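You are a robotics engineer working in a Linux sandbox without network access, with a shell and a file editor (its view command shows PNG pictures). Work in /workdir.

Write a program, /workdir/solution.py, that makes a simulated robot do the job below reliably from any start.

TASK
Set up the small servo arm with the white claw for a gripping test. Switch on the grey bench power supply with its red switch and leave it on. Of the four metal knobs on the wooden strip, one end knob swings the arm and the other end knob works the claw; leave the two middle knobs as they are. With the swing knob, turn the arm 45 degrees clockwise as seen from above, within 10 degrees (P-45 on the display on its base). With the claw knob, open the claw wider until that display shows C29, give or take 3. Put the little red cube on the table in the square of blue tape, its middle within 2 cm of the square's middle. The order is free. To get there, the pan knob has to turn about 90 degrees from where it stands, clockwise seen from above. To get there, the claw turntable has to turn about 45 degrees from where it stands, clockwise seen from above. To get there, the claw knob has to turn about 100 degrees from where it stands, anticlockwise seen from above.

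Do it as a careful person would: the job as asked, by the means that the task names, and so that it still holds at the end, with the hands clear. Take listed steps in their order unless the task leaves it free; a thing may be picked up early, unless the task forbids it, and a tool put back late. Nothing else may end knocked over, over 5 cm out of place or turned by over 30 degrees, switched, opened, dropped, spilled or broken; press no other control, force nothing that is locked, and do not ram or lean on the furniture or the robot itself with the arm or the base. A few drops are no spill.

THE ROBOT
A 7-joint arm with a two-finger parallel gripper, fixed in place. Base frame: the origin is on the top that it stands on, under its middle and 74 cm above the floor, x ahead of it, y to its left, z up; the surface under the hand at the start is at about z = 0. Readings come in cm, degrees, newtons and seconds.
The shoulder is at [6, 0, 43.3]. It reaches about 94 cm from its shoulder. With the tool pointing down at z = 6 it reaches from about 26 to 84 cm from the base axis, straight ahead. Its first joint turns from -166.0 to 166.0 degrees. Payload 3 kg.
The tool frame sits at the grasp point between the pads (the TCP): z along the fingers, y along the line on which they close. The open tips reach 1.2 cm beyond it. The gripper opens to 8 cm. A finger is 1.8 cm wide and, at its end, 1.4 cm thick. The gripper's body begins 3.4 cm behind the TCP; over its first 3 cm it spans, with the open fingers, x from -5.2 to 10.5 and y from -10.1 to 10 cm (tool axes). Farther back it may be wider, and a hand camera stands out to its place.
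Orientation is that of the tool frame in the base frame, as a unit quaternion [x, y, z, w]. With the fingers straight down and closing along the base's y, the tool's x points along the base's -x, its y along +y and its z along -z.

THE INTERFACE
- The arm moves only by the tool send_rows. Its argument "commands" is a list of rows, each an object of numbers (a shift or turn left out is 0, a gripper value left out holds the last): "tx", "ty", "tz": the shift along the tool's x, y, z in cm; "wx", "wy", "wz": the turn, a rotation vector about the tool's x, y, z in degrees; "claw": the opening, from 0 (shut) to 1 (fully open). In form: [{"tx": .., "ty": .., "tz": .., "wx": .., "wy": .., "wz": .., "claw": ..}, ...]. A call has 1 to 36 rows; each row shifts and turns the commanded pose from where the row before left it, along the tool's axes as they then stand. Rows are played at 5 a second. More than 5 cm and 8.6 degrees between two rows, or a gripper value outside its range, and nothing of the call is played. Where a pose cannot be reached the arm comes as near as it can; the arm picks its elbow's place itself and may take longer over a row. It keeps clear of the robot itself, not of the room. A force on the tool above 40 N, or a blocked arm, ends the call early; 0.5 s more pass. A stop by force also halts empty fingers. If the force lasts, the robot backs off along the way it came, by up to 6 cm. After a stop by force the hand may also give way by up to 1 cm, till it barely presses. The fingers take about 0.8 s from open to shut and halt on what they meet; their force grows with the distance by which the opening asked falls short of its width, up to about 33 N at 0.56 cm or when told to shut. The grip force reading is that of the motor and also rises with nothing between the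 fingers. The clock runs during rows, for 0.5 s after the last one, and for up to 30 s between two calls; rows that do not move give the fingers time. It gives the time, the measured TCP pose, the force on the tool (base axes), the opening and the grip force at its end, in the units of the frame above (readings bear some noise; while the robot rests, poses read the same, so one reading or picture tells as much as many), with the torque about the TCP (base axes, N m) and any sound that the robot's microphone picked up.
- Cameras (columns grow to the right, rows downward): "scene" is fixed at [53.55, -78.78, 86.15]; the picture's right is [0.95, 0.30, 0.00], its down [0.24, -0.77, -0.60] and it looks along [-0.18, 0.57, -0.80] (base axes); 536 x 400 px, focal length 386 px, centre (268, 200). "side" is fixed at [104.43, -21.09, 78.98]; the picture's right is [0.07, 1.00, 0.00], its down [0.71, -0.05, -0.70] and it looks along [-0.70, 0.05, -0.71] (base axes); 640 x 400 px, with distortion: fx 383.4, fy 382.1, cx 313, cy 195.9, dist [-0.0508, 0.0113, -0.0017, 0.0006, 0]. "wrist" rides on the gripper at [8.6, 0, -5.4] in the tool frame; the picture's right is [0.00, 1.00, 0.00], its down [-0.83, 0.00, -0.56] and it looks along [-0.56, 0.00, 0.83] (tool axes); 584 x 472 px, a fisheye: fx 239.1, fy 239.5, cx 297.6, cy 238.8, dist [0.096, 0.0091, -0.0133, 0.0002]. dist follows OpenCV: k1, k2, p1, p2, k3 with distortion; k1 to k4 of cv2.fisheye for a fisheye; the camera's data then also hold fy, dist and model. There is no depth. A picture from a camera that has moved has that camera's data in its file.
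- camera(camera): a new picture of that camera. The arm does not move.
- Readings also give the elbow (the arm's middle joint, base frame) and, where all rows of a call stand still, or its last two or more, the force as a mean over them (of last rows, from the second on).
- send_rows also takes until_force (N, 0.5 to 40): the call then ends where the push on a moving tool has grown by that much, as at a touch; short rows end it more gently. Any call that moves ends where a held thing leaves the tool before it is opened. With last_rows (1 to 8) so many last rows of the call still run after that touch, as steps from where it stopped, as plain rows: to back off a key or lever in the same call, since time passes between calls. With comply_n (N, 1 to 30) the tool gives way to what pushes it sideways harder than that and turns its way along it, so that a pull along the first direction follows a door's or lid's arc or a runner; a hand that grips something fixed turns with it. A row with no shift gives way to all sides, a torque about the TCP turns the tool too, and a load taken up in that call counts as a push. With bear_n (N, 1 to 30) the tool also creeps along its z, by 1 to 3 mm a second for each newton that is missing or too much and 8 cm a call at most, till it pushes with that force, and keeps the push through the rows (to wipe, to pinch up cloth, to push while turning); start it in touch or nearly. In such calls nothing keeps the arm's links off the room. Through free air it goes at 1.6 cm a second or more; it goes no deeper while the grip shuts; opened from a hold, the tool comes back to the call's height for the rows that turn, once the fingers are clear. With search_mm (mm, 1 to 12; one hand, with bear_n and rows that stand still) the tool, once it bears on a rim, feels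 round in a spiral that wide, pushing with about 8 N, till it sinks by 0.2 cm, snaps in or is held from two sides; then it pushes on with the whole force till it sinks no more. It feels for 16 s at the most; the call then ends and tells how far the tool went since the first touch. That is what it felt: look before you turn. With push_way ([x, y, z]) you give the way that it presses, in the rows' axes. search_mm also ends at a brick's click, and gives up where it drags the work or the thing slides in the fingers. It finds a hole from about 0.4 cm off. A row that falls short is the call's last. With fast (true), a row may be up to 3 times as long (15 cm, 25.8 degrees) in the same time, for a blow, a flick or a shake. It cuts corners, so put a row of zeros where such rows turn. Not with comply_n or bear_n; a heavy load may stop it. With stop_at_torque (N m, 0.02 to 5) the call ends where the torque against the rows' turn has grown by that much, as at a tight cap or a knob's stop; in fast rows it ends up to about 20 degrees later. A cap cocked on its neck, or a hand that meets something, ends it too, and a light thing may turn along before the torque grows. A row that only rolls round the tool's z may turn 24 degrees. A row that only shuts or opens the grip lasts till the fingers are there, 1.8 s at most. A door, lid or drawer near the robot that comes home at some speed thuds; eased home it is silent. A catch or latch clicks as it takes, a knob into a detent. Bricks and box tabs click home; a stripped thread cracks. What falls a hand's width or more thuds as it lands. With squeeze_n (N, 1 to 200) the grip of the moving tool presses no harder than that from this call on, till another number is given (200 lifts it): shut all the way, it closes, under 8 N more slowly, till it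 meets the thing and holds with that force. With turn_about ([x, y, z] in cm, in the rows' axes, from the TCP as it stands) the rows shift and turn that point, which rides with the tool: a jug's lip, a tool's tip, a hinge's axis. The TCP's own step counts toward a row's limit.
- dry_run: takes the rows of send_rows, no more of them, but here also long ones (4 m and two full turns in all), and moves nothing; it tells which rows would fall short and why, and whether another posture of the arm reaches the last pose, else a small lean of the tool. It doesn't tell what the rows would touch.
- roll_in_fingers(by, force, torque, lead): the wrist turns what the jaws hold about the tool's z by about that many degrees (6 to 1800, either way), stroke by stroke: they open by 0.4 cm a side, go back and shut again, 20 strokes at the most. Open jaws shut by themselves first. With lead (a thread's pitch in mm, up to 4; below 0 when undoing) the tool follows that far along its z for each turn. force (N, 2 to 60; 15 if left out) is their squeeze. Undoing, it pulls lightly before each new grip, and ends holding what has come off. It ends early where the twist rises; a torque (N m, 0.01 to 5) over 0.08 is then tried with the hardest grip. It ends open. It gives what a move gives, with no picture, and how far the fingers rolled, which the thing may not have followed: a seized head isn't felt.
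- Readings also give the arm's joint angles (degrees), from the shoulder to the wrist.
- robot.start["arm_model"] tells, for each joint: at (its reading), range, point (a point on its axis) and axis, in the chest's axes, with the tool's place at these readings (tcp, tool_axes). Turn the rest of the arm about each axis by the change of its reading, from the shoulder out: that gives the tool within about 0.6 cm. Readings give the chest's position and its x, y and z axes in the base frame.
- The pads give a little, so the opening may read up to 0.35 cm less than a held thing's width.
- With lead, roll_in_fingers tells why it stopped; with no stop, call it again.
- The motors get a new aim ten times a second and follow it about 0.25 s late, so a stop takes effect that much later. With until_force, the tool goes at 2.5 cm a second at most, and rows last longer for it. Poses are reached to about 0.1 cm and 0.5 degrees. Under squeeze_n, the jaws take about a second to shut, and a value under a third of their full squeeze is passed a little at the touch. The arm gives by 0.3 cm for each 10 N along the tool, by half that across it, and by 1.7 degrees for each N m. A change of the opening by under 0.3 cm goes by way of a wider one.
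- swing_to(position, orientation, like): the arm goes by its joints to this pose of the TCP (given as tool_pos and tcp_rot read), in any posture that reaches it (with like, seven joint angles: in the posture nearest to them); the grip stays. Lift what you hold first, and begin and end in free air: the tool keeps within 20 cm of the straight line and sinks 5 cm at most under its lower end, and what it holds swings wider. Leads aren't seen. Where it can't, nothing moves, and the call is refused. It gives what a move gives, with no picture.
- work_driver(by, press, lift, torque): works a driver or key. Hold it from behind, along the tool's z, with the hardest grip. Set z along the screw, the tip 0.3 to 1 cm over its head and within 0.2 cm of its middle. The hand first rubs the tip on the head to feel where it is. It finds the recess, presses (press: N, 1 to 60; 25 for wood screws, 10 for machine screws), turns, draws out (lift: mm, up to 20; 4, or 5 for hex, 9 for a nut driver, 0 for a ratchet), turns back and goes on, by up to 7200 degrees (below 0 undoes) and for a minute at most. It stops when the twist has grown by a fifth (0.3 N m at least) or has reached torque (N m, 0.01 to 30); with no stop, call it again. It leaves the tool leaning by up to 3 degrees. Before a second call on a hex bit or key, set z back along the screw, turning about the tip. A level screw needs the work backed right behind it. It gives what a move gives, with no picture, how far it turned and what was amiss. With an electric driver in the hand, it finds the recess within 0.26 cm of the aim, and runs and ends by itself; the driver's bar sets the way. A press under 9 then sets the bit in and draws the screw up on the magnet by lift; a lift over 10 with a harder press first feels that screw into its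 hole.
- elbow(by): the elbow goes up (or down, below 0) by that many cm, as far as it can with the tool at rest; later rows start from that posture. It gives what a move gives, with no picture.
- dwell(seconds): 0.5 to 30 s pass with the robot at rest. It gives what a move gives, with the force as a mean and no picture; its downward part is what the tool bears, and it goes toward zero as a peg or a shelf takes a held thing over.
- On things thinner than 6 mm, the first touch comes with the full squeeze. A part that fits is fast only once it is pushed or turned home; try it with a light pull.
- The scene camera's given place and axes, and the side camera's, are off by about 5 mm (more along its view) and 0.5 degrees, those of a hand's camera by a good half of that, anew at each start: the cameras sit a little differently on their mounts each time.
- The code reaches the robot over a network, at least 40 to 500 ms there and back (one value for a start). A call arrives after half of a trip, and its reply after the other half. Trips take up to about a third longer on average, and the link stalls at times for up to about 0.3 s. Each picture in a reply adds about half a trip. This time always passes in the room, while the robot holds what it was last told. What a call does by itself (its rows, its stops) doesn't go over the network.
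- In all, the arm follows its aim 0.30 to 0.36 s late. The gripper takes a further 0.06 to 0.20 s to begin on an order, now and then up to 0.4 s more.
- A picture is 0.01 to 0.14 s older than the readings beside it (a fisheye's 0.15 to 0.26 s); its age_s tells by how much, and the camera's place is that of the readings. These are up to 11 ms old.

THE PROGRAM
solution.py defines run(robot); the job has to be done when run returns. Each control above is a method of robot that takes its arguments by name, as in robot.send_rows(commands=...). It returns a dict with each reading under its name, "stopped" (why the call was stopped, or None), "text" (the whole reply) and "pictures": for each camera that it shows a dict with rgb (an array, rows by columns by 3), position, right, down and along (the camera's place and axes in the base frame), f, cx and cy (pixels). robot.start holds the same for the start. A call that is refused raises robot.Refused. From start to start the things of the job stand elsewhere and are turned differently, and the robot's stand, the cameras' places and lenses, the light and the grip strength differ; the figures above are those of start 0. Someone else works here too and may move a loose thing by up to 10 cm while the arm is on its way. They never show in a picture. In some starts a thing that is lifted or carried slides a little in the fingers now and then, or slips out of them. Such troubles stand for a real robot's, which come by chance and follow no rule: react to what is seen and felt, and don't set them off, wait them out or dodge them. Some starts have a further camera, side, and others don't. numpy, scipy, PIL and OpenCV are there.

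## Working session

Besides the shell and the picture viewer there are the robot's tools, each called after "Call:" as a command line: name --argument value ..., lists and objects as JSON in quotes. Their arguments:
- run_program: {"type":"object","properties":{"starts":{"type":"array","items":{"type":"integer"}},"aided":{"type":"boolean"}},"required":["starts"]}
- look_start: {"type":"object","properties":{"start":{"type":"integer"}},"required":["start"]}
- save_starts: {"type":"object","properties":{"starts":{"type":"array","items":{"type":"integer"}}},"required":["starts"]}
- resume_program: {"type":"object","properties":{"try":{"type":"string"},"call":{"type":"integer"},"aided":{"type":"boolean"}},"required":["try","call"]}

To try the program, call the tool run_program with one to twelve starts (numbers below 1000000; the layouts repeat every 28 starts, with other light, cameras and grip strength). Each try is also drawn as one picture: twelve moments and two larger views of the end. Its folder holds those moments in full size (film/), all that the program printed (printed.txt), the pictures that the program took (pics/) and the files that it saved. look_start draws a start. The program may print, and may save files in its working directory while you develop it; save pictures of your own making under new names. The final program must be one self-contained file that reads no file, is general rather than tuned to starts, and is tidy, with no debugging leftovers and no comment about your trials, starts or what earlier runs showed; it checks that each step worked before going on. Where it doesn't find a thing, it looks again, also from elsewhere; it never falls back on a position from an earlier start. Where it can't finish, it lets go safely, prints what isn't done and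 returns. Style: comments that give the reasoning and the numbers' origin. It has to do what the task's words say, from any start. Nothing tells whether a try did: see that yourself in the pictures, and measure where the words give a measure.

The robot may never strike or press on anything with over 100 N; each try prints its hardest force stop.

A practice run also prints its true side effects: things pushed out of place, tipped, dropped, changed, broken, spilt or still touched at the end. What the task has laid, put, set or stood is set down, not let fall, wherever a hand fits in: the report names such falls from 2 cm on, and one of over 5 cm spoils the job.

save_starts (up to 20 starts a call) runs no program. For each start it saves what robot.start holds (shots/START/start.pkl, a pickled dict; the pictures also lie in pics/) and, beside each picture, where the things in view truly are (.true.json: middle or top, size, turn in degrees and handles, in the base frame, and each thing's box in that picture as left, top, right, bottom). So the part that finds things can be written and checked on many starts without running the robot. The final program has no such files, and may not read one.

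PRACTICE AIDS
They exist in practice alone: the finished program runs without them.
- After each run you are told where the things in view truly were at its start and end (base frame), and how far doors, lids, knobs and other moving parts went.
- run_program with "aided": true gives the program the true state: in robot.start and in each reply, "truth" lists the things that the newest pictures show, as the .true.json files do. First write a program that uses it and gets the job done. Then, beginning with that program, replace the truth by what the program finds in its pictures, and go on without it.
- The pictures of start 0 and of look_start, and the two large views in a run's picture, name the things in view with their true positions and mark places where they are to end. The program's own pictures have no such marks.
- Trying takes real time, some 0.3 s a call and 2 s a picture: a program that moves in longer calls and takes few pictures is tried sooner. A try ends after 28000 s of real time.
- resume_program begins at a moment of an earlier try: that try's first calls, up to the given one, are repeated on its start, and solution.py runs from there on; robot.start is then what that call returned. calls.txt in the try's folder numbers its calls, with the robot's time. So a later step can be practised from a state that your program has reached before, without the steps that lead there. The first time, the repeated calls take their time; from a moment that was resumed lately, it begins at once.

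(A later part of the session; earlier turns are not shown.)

View /workdir/v/a.png

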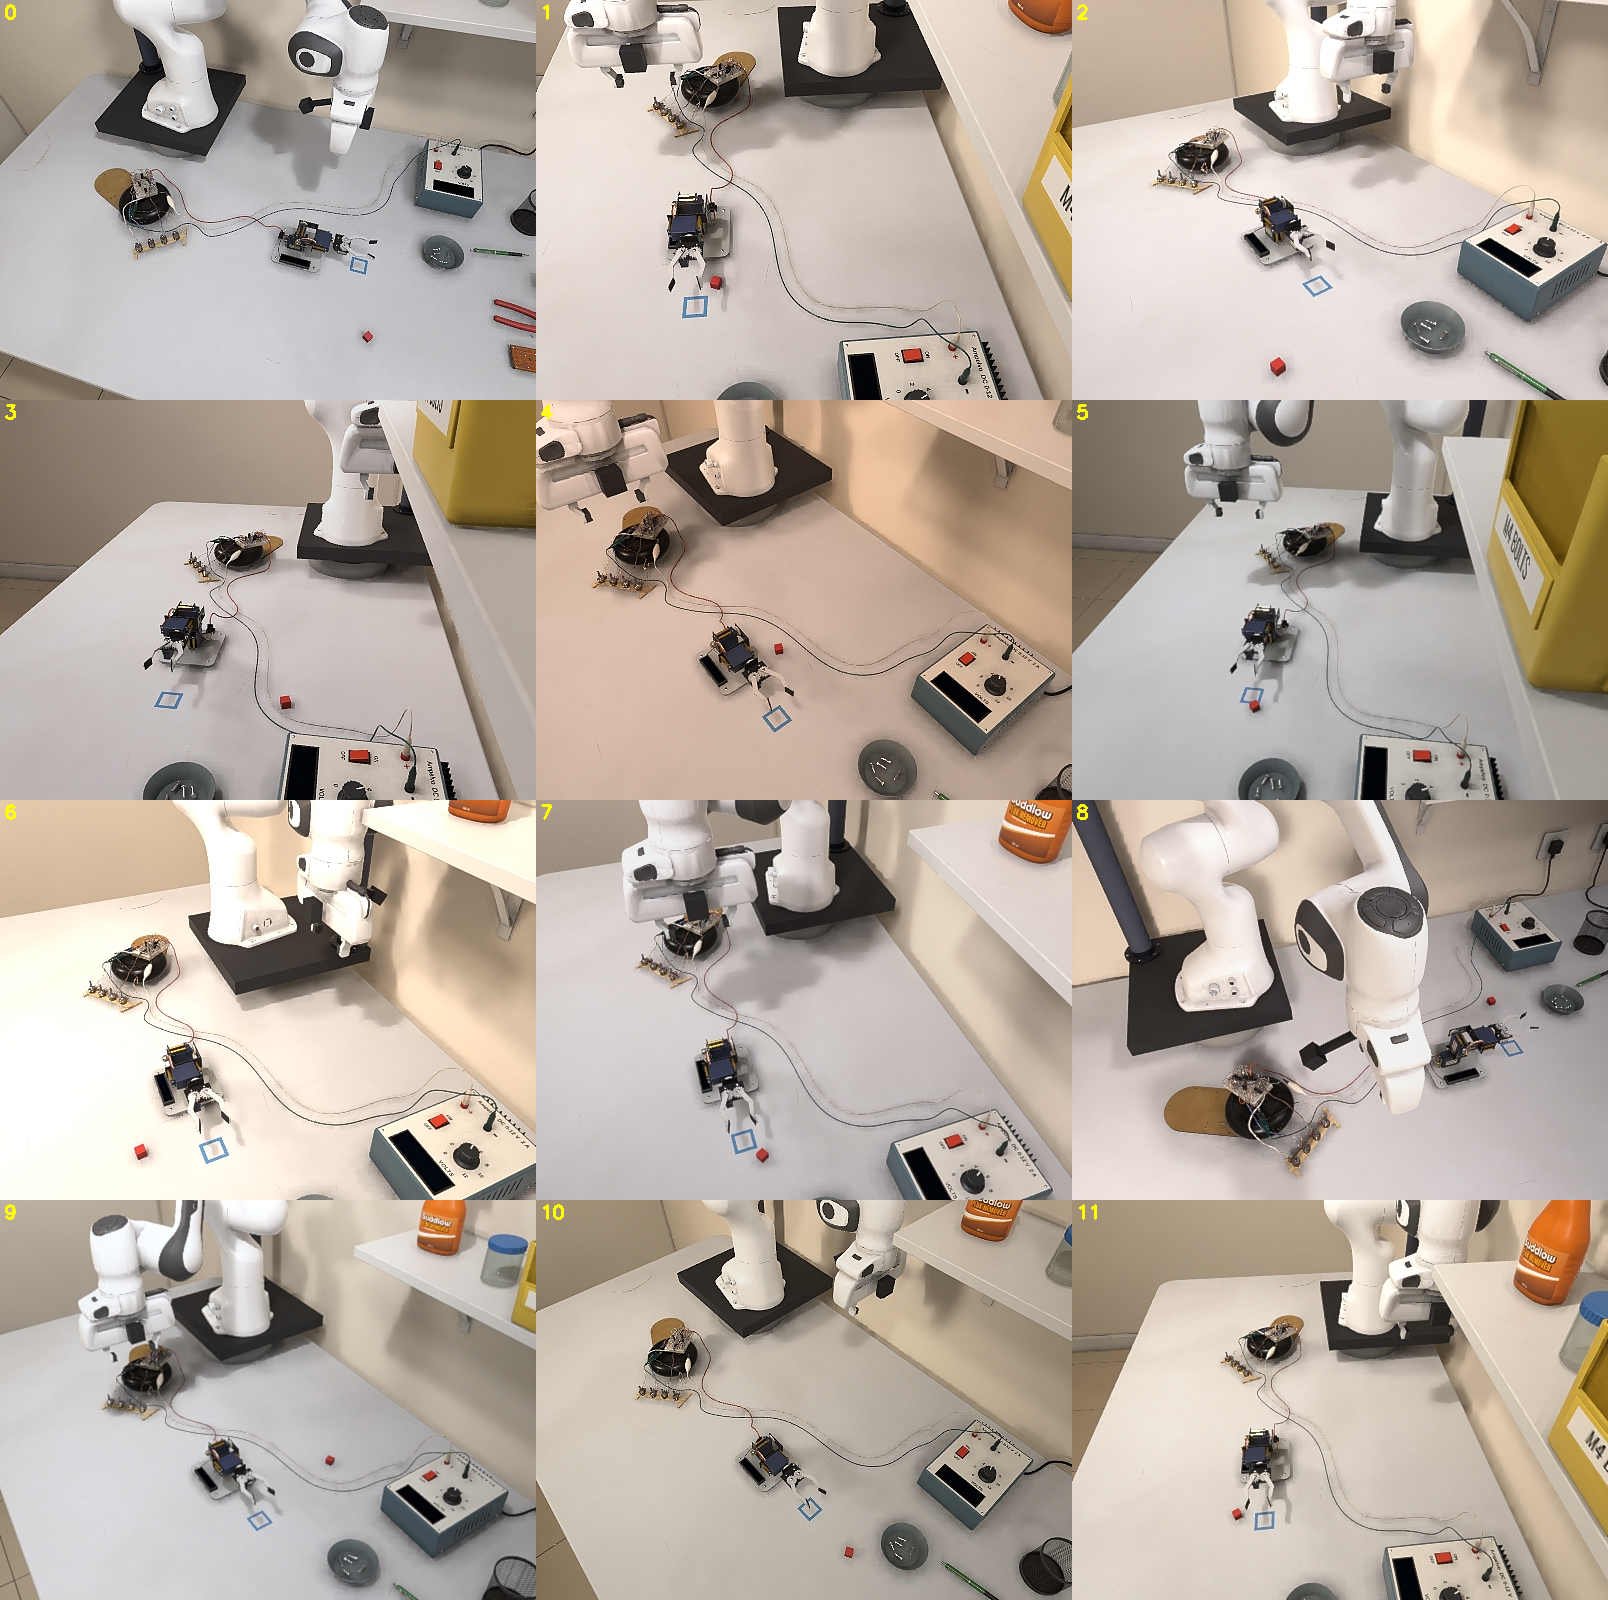

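View /workdir/v/c.png

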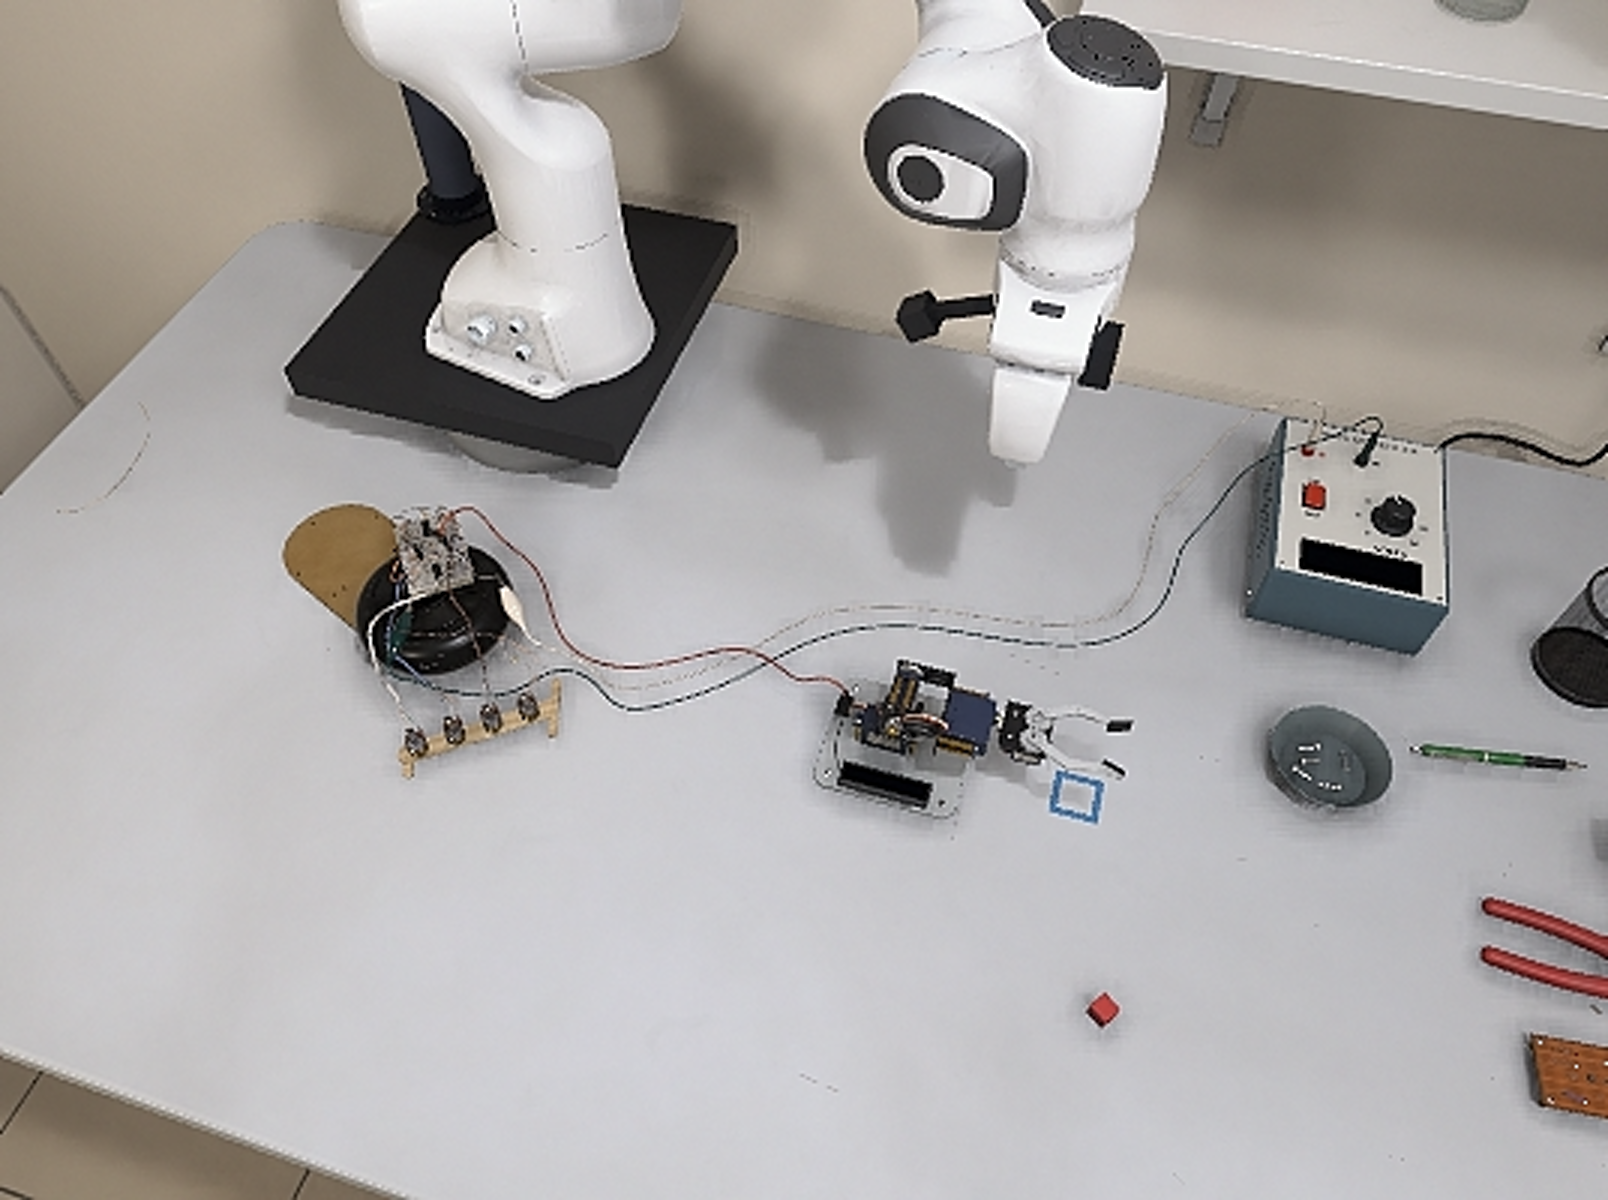

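```bash
cd /workdir; cat > tab.py <<'EOF'
import json,pickle,glob,numpy as np
def truth(s):
    T={}
    for f in sorted(glob.glob(f'shots/{s}/pics/*.true.json')):
        for t in json.load(open(f))['things']:
            T.setdefault(t['name'],t)
    return T
if __name__=='__main__':
    names=set()
    for s in range(28):
        T=truth(s); names|=set(T)
        d=pickle.load(open(f'shots/{s}/start.pkl','rb'))
        g=lambda n,k='centre': T[n].get(k) if n in T else None
        print(s,'tool',d['tool_pos'],d['tcp_rot'],'chest',d['chest position'],list(d['pictures']))
        print('   rig',g('servo claw rig'),g('servo claw rig','yaw'),'sq',g('taped square','top'),g('taped square','yaw'),'cube',g('test cube'),g('test cube','yaw'),'sw',g('power switch'),g('power switch','axis'),g('power switch','now'),'tt',g('claw turntable','now'),g('claw thumb','now'),g('claw boom','now'),g('claw wrist','now'))
    print(names)
EOF
python3 tab.py
```

```text
0 tool [50.87, -11.94, 23.79] [0.0, 1.0, 0.0, 0.0] chest [-0.01, -0.01, 43.29] ['scene', 'wrist', 'side']
   rig [46.5, -30.5, 2.5] 0.0 sq [61.8, -30.5, 0.0] 0.0 cube [66.3, -47.6, 0.8] -35.0 sw [76.8, 1.2, 8.1] [-1.0, 0.0, 0.0] -12.0 tt -0.0 17.5 -0.0 0.0
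1 tool [32.57, -36.58, 24.88] [0.0, 1.0, 0.0, 0.0] chest [0.01, -0.01, 43.3] ['scene', 'wrist', 'side']
   rig [46.5, -30.5, 2.5] 0.0 sq [61.8, -30.5, 0.0] 0.0 cube [57.9, -27.1, 0.8] 159.0 sw [76.8, 1.2, 8.1] [-1.0, 0.0, 0.0] -12.0 tt -0.0 None -0.0 0.0
2 tool [40.36, -7.45, 26.56] [0.0, 1.0, 0.0, 0.0] chest [0.01, 0.0, 43.33] ['scene', 'wrist', 'side']
   rig [41.5, -30.5, 2.5] 0.0 sq [56.8, -30.5, 0.0] 0.0 cube [68.4, -44.2, 0.8] 8.0 sw [71.8, 1.2, 8.1] [-1.0, 0.0, 0.0] -12.0 tt -0.0 17.5 -0.0 0.0
3 tool [40.6, 6.09, 31.85] [0.0, 1.0, 0.0, 0.0] chest [-0.0, -0.01, 43.3] ['scene', 'wrist', 'side']
   rig None None sq [61.8, -30.5, 0.0] 0.0 cube [60.3, -10.2, 0.8] 21.0 sw [76.8, 1.2, 8.1] [-1.0, 0.0, 0.0] -12.0 tt -0.0 None None None
4 tool [29.61, -38.44, 32.06] [0.0, 1.0, 0.0, 0.0] chest [-0.01, 0.0, 43.3] ['scene', 'wrist', 'side']
   rig [46.5, -30.5, 2.5] 0.0 sq [61.8, -30.5, 0.0] 0.0 cube [49.6, -21.4, 0.8] -114.0 sw [76.8, 1.2, 8.1] [-1.0, 0.0, 0.0] -12.0 tt -0.0 None -0.0 None
5 tool [32.34, -38.83, 25.33] [0.0, 1.0, 0.0, 0.0] chest [0.01, 0.0, 43.3] ['scene', 'wrist', 'side']
   rig [46.5, -30.5, 2.5] 0.0 sq [61.8, -30.5, 0.0] 0.0 cube [65.0, -29.0, 0.8] -47.0 sw [76.8, 1.2, 8.1] [-1.0, 0.0, 0.0] -12.0 tt -0.0 None -0.0 0.0
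6 tool [-0.12, 33.59, 23.52] [0.0, 1.0, 0.0, 0.0] chest [-0.01, -0.01, 43.3] ['scene', 'wrist', 'side']
   rig [30.5, 36.5, 2.5] 90.0 sq [30.5, 51.8, 0.0] 90.0 cube [41.5, 47.8, 0.8] -174.0 sw [-1.2, 66.8, 8.1] [0.0, -1.0, 0.0] -12.0 tt -0.0 17.5 -0.0 0.0
7 tool [38.4, -29.65, 31.0] [0.0, 1.0, 0.0, 0.0] chest [-0.01, 0.01, 43.3] ['scene', 'wrist', 'side']
   rig [46.5, -30.5, 2.5] 0.0 sq [61.8, -30.5, 0.0] 0.0 cube [65.8, -28.1, 0.8] -151.0 sw [76.8, 1.2, 8.1] [-1.0, 0.0, 0.0] -12.0 tt -0.0 17.5 -0.0 0.0
8 tool [21.98, -43.88, 27.72] [0.0, 1.0, 0.0, 0.0] chest [0.0, 0.01, 43.32] ['scene', 'wrist', 'side']
   rig None None sq [61.8, -30.5, 0.0] 0.0 cube [64.4, -16.5, 0.8] -178.0 sw [76.8, 1.2, 8.1] [-1.0, 0.0, 0.0] -12.0 tt -0.0 None None None
9 tool [23.2, -38.56, 23.97] [0.0, 1.0, 0.0, 0.0] chest [-0.0, 0.01, 43.31] ['scene', 'wrist', 'side']
   rig None None sq [61.8, -30.5, 0.0] 0.0 cube [56.4, -8.0, 0.8] 21.0 sw [76.8, 1.2, 8.1] [-1.0, 0.0, 0.0] -12.0 tt -0.0 None None None
10 tool [40.51, 6.65, 24.82] [0.0, 1.0, 0.0, 0.0] chest [-0.0, -0.0, 43.29] ['scene', 'wrist', 'side']
   rig None None sq [61.8, -30.5, 0.0] 0.0 cube [74.2, -30.9, 0.8] 122.0 sw [76.8, 1.2, 8.1] [-1.0, 0.0, 0.0] -12.0 tt -0.0 17.5 -0.0 0.0
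11 tool [40.76, 4.94, 29.66] [0.0, 1.0, 0.0, 0.0] chest [0.01, -0.0, 43.3] ['scene', 'wrist', 'side']
   rig None None sq [61.8, -30.5, 0.0] 0.0 cube [60.2, -36.0, 0.8] 118.0 sw [76.8, 1.2, 8.1] [-1.0, 0.0, 0.0] -12.0 tt -0.0 17.5 -0.0 None
12 tool [47.64, -9.16, 30.15] [0.0, 1.0, 0.0, 0.0] chest [0.0, -0.02, 43.29] ['scene', 'wrist', 'side']
   rig [46.5, -30.5, 2.5] 0.0 sq [61.8, -30.5, 0.0] 0.0 cube [72.2, -33.5, 0.8] 130.0 sw [76.8, 1.2, 8.1] [-1.0, 0.0, 0.0] -12.0 tt -0.0 17.5 -0.0 0.0
13 tool [30.51, -37.74, 30.74] [0.0, 1.0, 0.0, 0.0] chest [0.01, 0.01, 43.31] ['scene', 'wrist', 'side']
   rig [41.5, -30.5, 2.5] 0.0 sq [56.8, -30.5, 0.0] 0.0 cube [51.2, -11.4, 0.8] -94.0 sw [71.8, 1.2, 8.1] [-1.0, 0.0, 0.0] -12.0 tt -0.0 17.5 -0.0 0.0
14 tool [39.57, 5.87, 24.8] [0.0, 1.0, 0.0, 0.0] chest [0.0, 0.0, 43.3] ['scene', 'wrist', 'side']
   rig None None sq [61.8, -30.5, 0.0] 0.0 cube [69.2, -15.3, 0.8] 117.0 sw [76.8, 1.2, 8.1] [-1.0, 0.0, 0.0] -12.0 tt -0.0 17.5 -0.0 0.0
15 tool [20.61, -46.16, 28.52] [0.0, 1.0, 0.0, 0.0] chest [0.0, -0.01, 43.31] ['scene', 'wrist', 'side']
   rig None None sq [56.8, -30.5, 0.0] 0.0 cube [61.7, -39.3, 0.8] -48.0 sw [71.8, 1.2, 8.1] [-1.0, 0.0, 0.0] -12.0 tt -0.0 None None None
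16 tool [23.98, -42.19, 23.75] [0.0, 1.0, 0.0, 0.0] chest [0.01, -0.01, 43.31] ['scene', 'wrist', 'side']
   rig None None sq [61.8, -30.5, 0.0] 0.0 cube [58.1, -28.8, 0.8] 54.0 sw [76.8, 1.2, 8.1] [-1.0, 0.0, 0.0] -12.0 tt -0.0 None None None
17 tool [8.7, -41.41, 28.07] [0.0, 1.0, 0.0, 0.0] chest [0.01, -0.01, 43.31] ['scene', 'wrist', 'side']
   rig None None sq [56.8, -30.5, 0.0] 0.0 cube [69.2, -36.6, 0.8] 52.0 sw [71.8, 1.2, 8.1] [-1.0, 0.0, 0.0] -12.0 tt -0.0 None None None
18 tool [47.63, -9.26, 24.09] [0.0, 1.0, 0.0, 0.0] chest [-0.01, -0.01, 43.31] ['scene', 'wrist', 'side']
   rig [46.5, -30.5, 2.5] 0.0 sq [61.8, -30.5, 0.0] 0.0 cube [69.0, -42.4, 0.8] -126.0 sw [76.8, 1.2, 8.1] [-1.0, 0.0, 0.0] -12.0 tt -0.0 17.5 -0.0 0.0
19 tool [18.5, -44.86, 27.1] [0.0, 1.0, 0.0, 0.0] chest [0.0, 0.01, 43.29] ['scene', 'wrist', 'side']
   rig None None sq [61.8, -30.5, 0.0] 0.0 cube [70.6, -23.8, 0.8] -122.0 sw [76.8, 1.2, 8.1] [-1.0, 0.0, 0.0] -12.0 tt -0.0 None None None
20 tool [48.27, -4.69, 21.57] [0.0, 1.0, 0.0, 0.0] chest [0.01, -0.01, 43.28] ['scene', 'wrist', 'side']
   rig [46.5, -30.5, 2.5] 0.0 sq [61.8, -30.5, 0.0] 0.0 cube [57.2, -22.1, 0.8] 169.0 sw [76.8, 1.2, 8.1] [-1.0, 0.0, 0.0] -12.0 tt -0.0 17.5 -0.0 0.0
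21 tool [4.53, 40.82, 26.03] [0.0, 1.0, 0.0, 0.0] chest [0.01, 0.02, 43.29] ['scene', 'wrist', 'side']
   rig [30.5, 36.5, 2.5] 90.0 sq [30.5, 51.8, 0.0] 90.0 cube [33.1, 60.3, 0.8] -158.0 sw [-1.2, 66.8, 8.1] [0.0, -1.0, 0.0] -12.0 tt -0.0 17.5 -0.0 0.0
22 tool [30.05, -38.08, 31.44] [0.0, 1.0, 0.0, 0.0] chest [-0.01, 0.01, 43.3] ['scene', 'wrist', 'side']
   rig [46.5, -30.5, 2.5] 0.0 sq [61.8, -30.5, 0.0] 0.0 cube [61.9, -15.4, 0.8] -42.0 sw [76.8, 1.2, 8.1] [-1.0, 0.0, 0.0] -12.0 tt -0.0 None -0.0 None
23 tool [40.93, -3.18, 25.13] [0.0, 1.0, 0.0, 0.0] chest [-0.0, 0.01, 43.29] ['scene', 'wrist', 'side']
   rig [41.5, -30.5, 2.5] 0.0 sq [56.8, -30.5, 0.0] 0.0 cube [75.9, -36.5, 0.8] -51.0 sw [71.8, 1.2, 8.1] [-1.0, 0.0, 0.0] -12.0 tt -0.0 17.5 -0.0 0.0
24 tool [4.75, 40.77, 28.11] [0.0, 1.0, 0.0, 0.0] chest [0.01, -0.02, 43.3] ['scene', 'wrist', 'side']
   rig [30.5, 36.5, 2.5] 90.0 sq [30.5, 51.8, 0.0] 90.0 cube [41.5, 58.6, 0.8] 88.0 sw [-1.2, 66.8, 8.1] [0.0, -1.0, 0.0] -12.0 tt -0.0 17.5 -0.0 0.0
25 tool [20.82, -42.6, 21.71] [0.0, 1.0, 0.0, 0.0] chest [0.01, -0.01, 43.31] ['scene', 'wrist', 'side']
   rig None None sq [61.8, -30.5, 0.0] 0.0 cube [73.3, -19.3, 0.8] -144.0 sw [76.8, 1.2, 8.1] [-1.0, 0.0, 0.0] -12.0 tt -0.0 None None None
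26 tool [45.39, -25.96, 24.99] [0.0, 1.0, 0.0, 0.0] chest [0.01, 0.02, 43.29] ['scene', 'wrist', 'side']
   rig [41.5, -30.5, 2.5] 0.0 sq [56.8, -30.5, 0.0] 0.0 cube [71.6, -29.6, 0.8] 173.0 sw [71.8, 1.2, 8.1] [-1.0, 0.0, 0.0] -12.0 tt -0.0 17.5 -0.0 0.0
27 tool [52.86, -18.38, 24.32] [0.0, 1.0, 0.0, 0.0] chest [-0.01, -0.02, 43.3] ['scene', 'wrist', 'side']
   rig [46.5, -30.5, 2.5] 0.0 sq [61.8, -30.5, 0.0] 0.0 cube [72.7, -37.4, 0.8] 169.0 sw [76.8, 1.2, 8.1] [-1.0, 0.0, 0.0] -12.0 tt -0.0 17.5 -0.0 0.0
{'breadboard', 'claw finger', 'servo lead rig plug', 'voltage dial', 'pan knob', 'servo lead', 'servo claw rig', 'bench power supply', 'claw wire', 'parts jar', 'taped square', 'servo lead board plug', 'claw thumb', 'green test lead', 'claw turntable', 'claw boom', 'claw wrist', 'knob board', 'small bolt', 'capacitor', 'roll wire', 'white test lead', 'banana plug', 'timer chip', 'roll knob', 'tilt wire', 'crocodile clip', 'power switch', 'flux remover bottle', 'tilt knob', 'pan wire', 'screw dish', 'weight disc', 'flux remover bottle trigger', 'claw knob', 'jar lid', 'test cube'}
```

View /workdir/v/b.png

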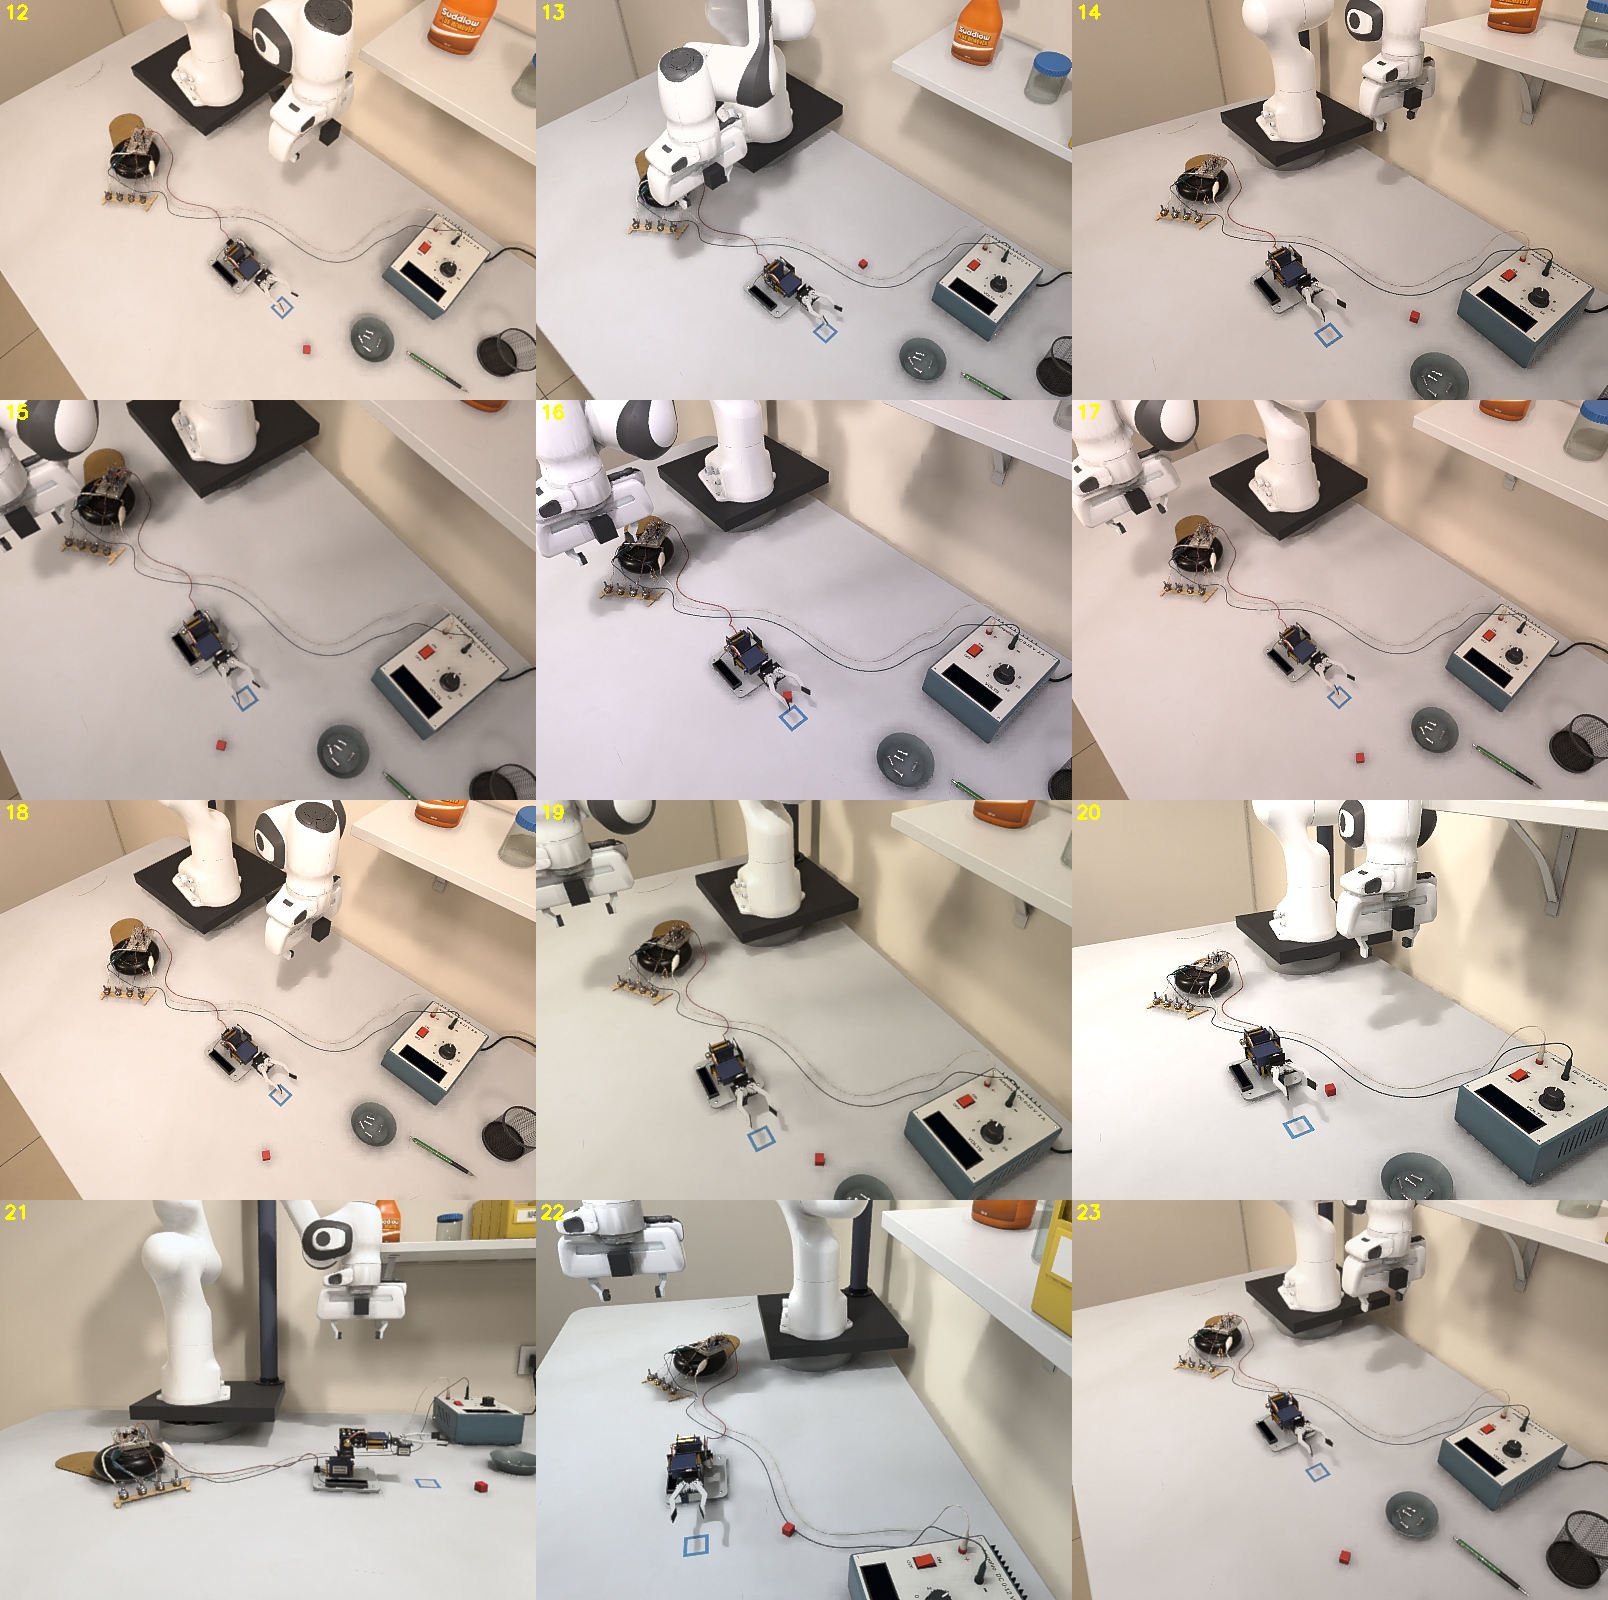

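```bash
cd /workdir; python3 -c "
from tab import *
seen=set()
for s in range(28):
    T=truth(s)
    if 'pan knob' in T or 'claw knob' in T or 'knob board' in T:
        print(s,[(n,T[n]['centre'],T[n].get('now',T[n].get('yaw'))) for n in ['pan knob','tilt knob','roll knob','claw knob','knob board'] if n in T])
    for n,t in T.items():
        if n not in seen and T['taped square']['top'][0]==61.8:
            seen.add(n); t=dict(t); t.pop('box',None); open('/tmp/all.txt','a').write(str(t)+'\n')
"; cat /tmp/all.txt
```

```text
1 [('pan knob', [8.1, -42.6, 2.9], 0.0), ('tilt knob', [13.1, -38.7, 2.9], -50.0), ('roll knob', [10.6, -40.6, 2.9], -0.0), ('claw knob', [15.6, -36.7, 2.9], 0.0), ('knob board', [11.3, -37.8, 2.0], 38.0)]
3 [('claw knob', [15.6, -36.7, 2.9], 0.0)]
4 [('pan knob', [8.1, -42.6, 2.9], 0.0), ('tilt knob', [13.1, -38.7, 2.9], -50.0), ('roll knob', [10.6, -40.6, 2.9], -0.0), ('claw knob', [15.6, -36.7, 2.9], 0.0), ('knob board', [11.3, -37.8, 2.0], 38.0)]
5 [('pan knob', [8.1, -42.6, 2.9], 0.0), ('tilt knob', [13.1, -38.7, 2.9], -50.0), ('roll knob', [10.6, -40.6, 2.9], -0.0), ('claw knob', [15.6, -36.7, 2.9], 0.0), ('knob board', [11.3, -37.8, 2.0], 38.0)]
6 [('pan knob', [42.6, -1.9, 2.9], 0.0), ('claw knob', [36.7, 5.6, 2.9], 0.0)]
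7 [('tilt knob', [13.1, -38.7, 2.9], -50.0), ('claw knob', [15.6, -36.7, 2.9], 0.0)]
8 [('pan knob', [8.1, -42.6, 2.9], 0.0), ('tilt knob', [13.1, -38.7, 2.9], -50.0), ('roll knob', [10.6, -40.6, 2.9], -0.0), ('claw knob', [15.6, -36.7, 2.9], 0.0), ('knob board', [11.3, -37.8, 2.0], 38.0)]
9 [('pan knob', [8.1, -42.6, 2.9], 0.0), ('tilt knob', [13.1, -38.7, 2.9], -50.0), ('roll knob', [10.6, -40.6, 2.9], -0.0), ('claw knob', [15.6, -36.7, 2.9], 0.0), ('knob board', [11.3, -37.8, 2.0], 38.0)]
13 [('pan knob', [3.1, -42.6, 2.9], 0.0), ('tilt knob', [8.1, -38.7, 2.9], -50.0), ('roll knob', [5.6, -40.6, 2.9], -0.0), ('claw knob', [10.6, -36.7, 2.9], 0.0)]
15 [('pan knob', [3.1, -42.6, 2.9], 0.0), ('tilt knob', [8.1, -38.7, 2.9], -50.0), ('roll knob', [5.6, -40.6, 2.9], -0.0), ('claw knob', [10.6, -36.7, 2.9], 0.0), ('knob board', [6.3, -37.8, 2.0], 38.0)]
16 [('pan knob', [8.1, -42.6, 2.9], 0.0), ('tilt knob', [13.1, -38.7, 2.9], -50.0), ('roll knob', [10.6, -40.6, 2.9], -0.0), ('claw knob', [15.6, -36.7, 2.9], 0.0), ('knob board', [11.3, -37.8, 2.0], 38.0)]
17 [('knob board', [6.3, -37.8, 2.0], 38.0)]
18 [('pan knob', [8.1, -42.6, 2.9], 0.0), ('claw knob', [15.6, -36.7, 2.9], 0.0)]
19 [('pan knob', [8.1, -42.6, 2.9], 0.0), ('tilt knob', [13.1, -38.7, 2.9], -50.0), ('roll knob', [10.6, -40.6, 2.9], -0.0), ('claw knob', [15.6, -36.7, 2.9], 0.0), ('knob board', [11.3, -37.8, 2.0], 38.0)]
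20 [('pan knob', [8.1, -42.6, 2.9], 0.0), ('claw knob', [15.6, -36.7, 2.9], 0.0)]
21 [('pan knob', [42.6, -1.9, 2.9], 0.0)]
22 [('pan knob', [8.1, -42.6, 2.9], 0.0), ('tilt knob', [13.1, -38.7, 2.9], -50.0), ('roll knob', [10.6, -40.6, 2.9], -0.0), ('claw knob', [15.6, -36.7, 2.9], 0.0), ('knob board', [11.3, -37.8, 2.0], 38.0)]
25 [('pan knob', [8.1, -42.6, 2.9], 0.0), ('tilt knob', [13.1, -38.7, 2.9], -50.0), ('roll knob', [10.6, -40.6, 2.9], -0.0), ('claw knob', [15.6, -36.7, 2.9], 0.0), ('knob board', [11.3, -37.8, 2.0], 38.0)]
{'name': 'power switch', 'centre': [76.8, 1.2, 8.1], 'moves': 'turns', 'axis': [-1.0, 0.0, 0.0], 'pivot': [76.8, 1.2, 8.0], 'now': -12.0, 'shut_open': [-12.0, 12.0]}
{'name': 'claw turntable', 'centre': [46.5, -30.9, 7.5], 'moves': 'turns', 'axis': [0.0, 0.0, 1.0], 'pivot': [46.5, -30.5, 5.0], 'now': -0.0, 'shut_open': [-75.0, 75.0]}
{'name': 'test cube', 'centre': [66.3, -47.6, 0.8], 'size': [1.6, 1.6, 1.6], 'yaw': -35.0, 'tilt': 0, 'foot_top_z': [0.0, 1.6]}
{'name': 'taped square', 'top': [61.8, -30.5, 0.0], 'size': [2.4, 2.4], 'yaw': 0.0}
{'name': 'white test lead', 'centre': [48.9, -12.1, 2.2], 'corners': [[76.1, 7.0, 12.3], [13.1, -30.9, 4.0], [13.6, -31.2, 3.6], [76.1, 7.0, 12.3]], 'top_z': 13.8}
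{'name': 'green test lead', 'centre': [46.0, -16.9, 2.3], 'corners': [[80.9, 7.0, 12.3], [4.4, -38.4, 5.7], [4.7, -38.9, 5.5], [80.9, 7.0, 12.3]], 'top_z': 13.8}
{'name': 'claw thumb', 'centre': [60.4, -28.5, 8.8], 'moves': 'turns', 'axis': [0.0, 0.0, 1.0], 'pivot': [57.1, -29.5, 8.6], 'now': 17.5, 'shut_open': [0.0, 35.0]}
{'name': 'claw boom', 'centre': [51.2, -31.4, 8.6], 'moves': 'turns', 'axis': [0.0, -1.0, 0.0], 'pivot': [46.5, -30.5, 8.6], 'now': -0.0, 'shut_open': [-25.0, 50.0]}
{'name': 'claw wrist', 'centre': [56.5, -31.1, 7.5], 'moves': 'turns', 'axis': [1.0, 0.0, 0.0], 'pivot': [46.5, -30.5, 8.6], 'now': 0.0, 'shut_open': [-75.0, 75.0]}
{'name': 'claw finger', 'centre': [60.4, -32.5, 8.8], 'moves': 'turns', 'axis': [0.0, 0.0, -1.0], 'pivot': [57.1, -31.5, 8.6], 'now': 17.5, 'shut_open': [0.0, 35.0]}
{'name': 'servo lead rig plug', 'centre': [41.3, -28.4, 2.2], 'size': [0.3, 1.2, 1.2], 'yaw': 0.0, 'tilt': 0, 'foot_top_z': [1.6, 2.8]}
{'name': 'servo claw rig', 'centre': [46.5, -30.5, 2.5], 'size': [12.0, 11.0, 4.9], 'yaw': 0.0, 'tilt': 0, 'foot_top_z': [0.0, 4.9]}
{'name': 'banana plug', 'centre': [76.0, 7.0, 9.1], 'size': [0.9, 0.9, 4.4], 'yaw': 0.0, 'tilt': 0, 'foot_top_z': [6.9, 11.3]}
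{'name': 'voltage dial', 'centre': [83.5, 0.3, 8.9], 'handles': [[83.5, 0.3, 9.1]], 'moves': 'turns', 'axis': [0.0, 0.0, -1.0], 'pivot': [83.5, 0.3, 7.8], 'now': 112.5, 'shut_open': [0.0, 270.0]}
{'name': 'small bolt', 'centre': [79.6, -20.7, 0.7], 'size': [1.7, 0.8, 0.7], 'yaw': 24.0, 'tilt': 0, 'foot_top_z': [0.4, 1.1]}
{'name': 'pan knob', 'centre': [8.1, -42.6, 2.9], 'handles': [[8.1, -42.7, 3.2]], 'moves': 'turns', 'axis': [0.0, 0.0, 1.0], 'pivot': [8.1, -42.7, 2.0], 'now': 0.0, 'shut_open': [-150.0, 150.0]}
{'name': 'claw knob', 'centre': [15.6, -36.7, 2.9], 'handles': [[15.6, -36.7, 3.2]], 'moves': 'turns', 'axis': [0.0, 0.0, 1.0], 'pivot': [15.6, -36.7, 2.0], 'now': 0.0, 'shut_open': [-150.0, 150.0]}
{'name': 'servo lead', 'centre': [19.8, -25.7, 2.0], 'corners': [[4.7, -21.1, 5.1], [3.3, -25.7, 7.9], [41.4, -28.4, 3.5], [41.4, -28.4, 3.5]], 'top_z': 9.0}
{'name': 'tilt knob', 'centre': [13.1, -38.7, 2.9], 'handles': [[13.1, -38.7, 3.2]], 'moves': 'turns', 'axis': [0.0, 0.0, 1.0], 'pivot': [13.1, -38.7, 2.0], 'now': -50.0, 'shut_open': [-150.0, 150.0]}
{'name': 'crocodile clip', 'centre': [11.2, -29.2, 5.3], 'size': [5.1, 1.5, 2.8], 'yaw': -52.0, 'tilt': 0, 'foot_top_z': [3.9, 6.7]}
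{'name': 'roll knob', 'centre': [10.6, -40.6, 2.9], 'handles': [[10.6, -40.7, 3.2]], 'moves': 'turns', 'axis': [0.0, 0.0, 1.0], 'pivot': [10.6, -40.7, 2.0], 'now': -0.0, 'shut_open': [-150.0, 150.0]}
{'name': 'knob board', 'centre': [11.3, -37.8, 2.0], 'size': [14.7, 9.1, 4.1], 'yaw': 38.0, 'tilt': 0, 'foot_top_z': [0.0, 4.1]}
{'name': 'tilt wire', 'centre': [7.0, -30.1, 6.1], 'corners': [[4.4, -24.5, 6.1], [4.0, -24.8, 6.9], [11.3, -35.4, 3.1], [11.3, -35.4, 3.1]], 'top_z': 7.9}
{'name': 'flux remover bottle', 'centre': [57.4, 12.8, 58.2], 'size': [9.9, 5.2, 22.5], 'yaw': 10.0, 'tilt': 0, 'foot_top_z': [47.0, 69.5]}
{'name': 'parts jar', 'centre': [74.0, 11.0, 50.5], 'size': [6.0, 6.0, 7.0], 'yaw': 0.0, 'tilt': 0, 'foot_top_z': [47.0, 54.0]}
{'name': 'jar lid', 'centre': [74.0, 11.0, 53.7], 'size': [6.1, 6.0, 1.2], 'yaw': 0.0, 'tilt': 0, 'foot_top_z': [53.1, 54.3]}
{'name': 'capacitor', 'centre': [6.4, -27.6, 7.4], 'size': [0.6, 0.5, 2.3], 'yaw': -52.0, 'tilt': 0, 'foot_top_z': [6.3, 8.6]}
{'name': 'claw wire', 'centre': [5.6, -33.4, 5.8], 'corners': [[2.1, -30.3, 6.1], [3.4, -35.1, 7.0], [11.2, -32.1, 4.0], [11.2, -32.1, 4.0]], 'top_z': 7.0}
{'name': 'pan wire', 'centre': [3.5, -34.5, 5.4], 'corners': [[5.6, -27.9, 6.1], [5.6, -27.9, 6.1], [2.9, -38.3, 3.6], [5.4, -40.2, 2.1]], 'top_z': 7.4}
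{'name': 'roll wire', 'centre': [3.4, -34.7, 5.3], 'corners': [[1.4, -29.5, 6.1], [1.3, -29.9, 6.3], [6.5, -37.7, 3.5], [7.3, -37.7, 3.0]], 'top_z': 6.4}
{'name': 'flux remover bottle trigger', 'centre': [54.4, 12.3, 65.0], 'handles': [[53.7, 12.1, 64.5]], 'moves': 'turns', 'axis': [0.17, -0.98, 0.0], 'pivot': [54.8, 12.3, 67.3], 'now': -0.0, 'shut_open': [0.0, 20.0]}
{'name': 'screw dish', 'centre': [81.0, -22.0, 1.3], 'size': [9.6, 9.6, 2.5], 'yaw': 0.0, 'tilt': 0, 'foot_top_z': [0.0, 2.5]}
{'name': 'bench power supply', 'centre': [81.0, 2.1, 4.2], 'size': [15.0, 21.2, 8.5], 'yaw': 0.0, 'tilt': 0, 'foot_top_z': [0.0, 8.5]}
```

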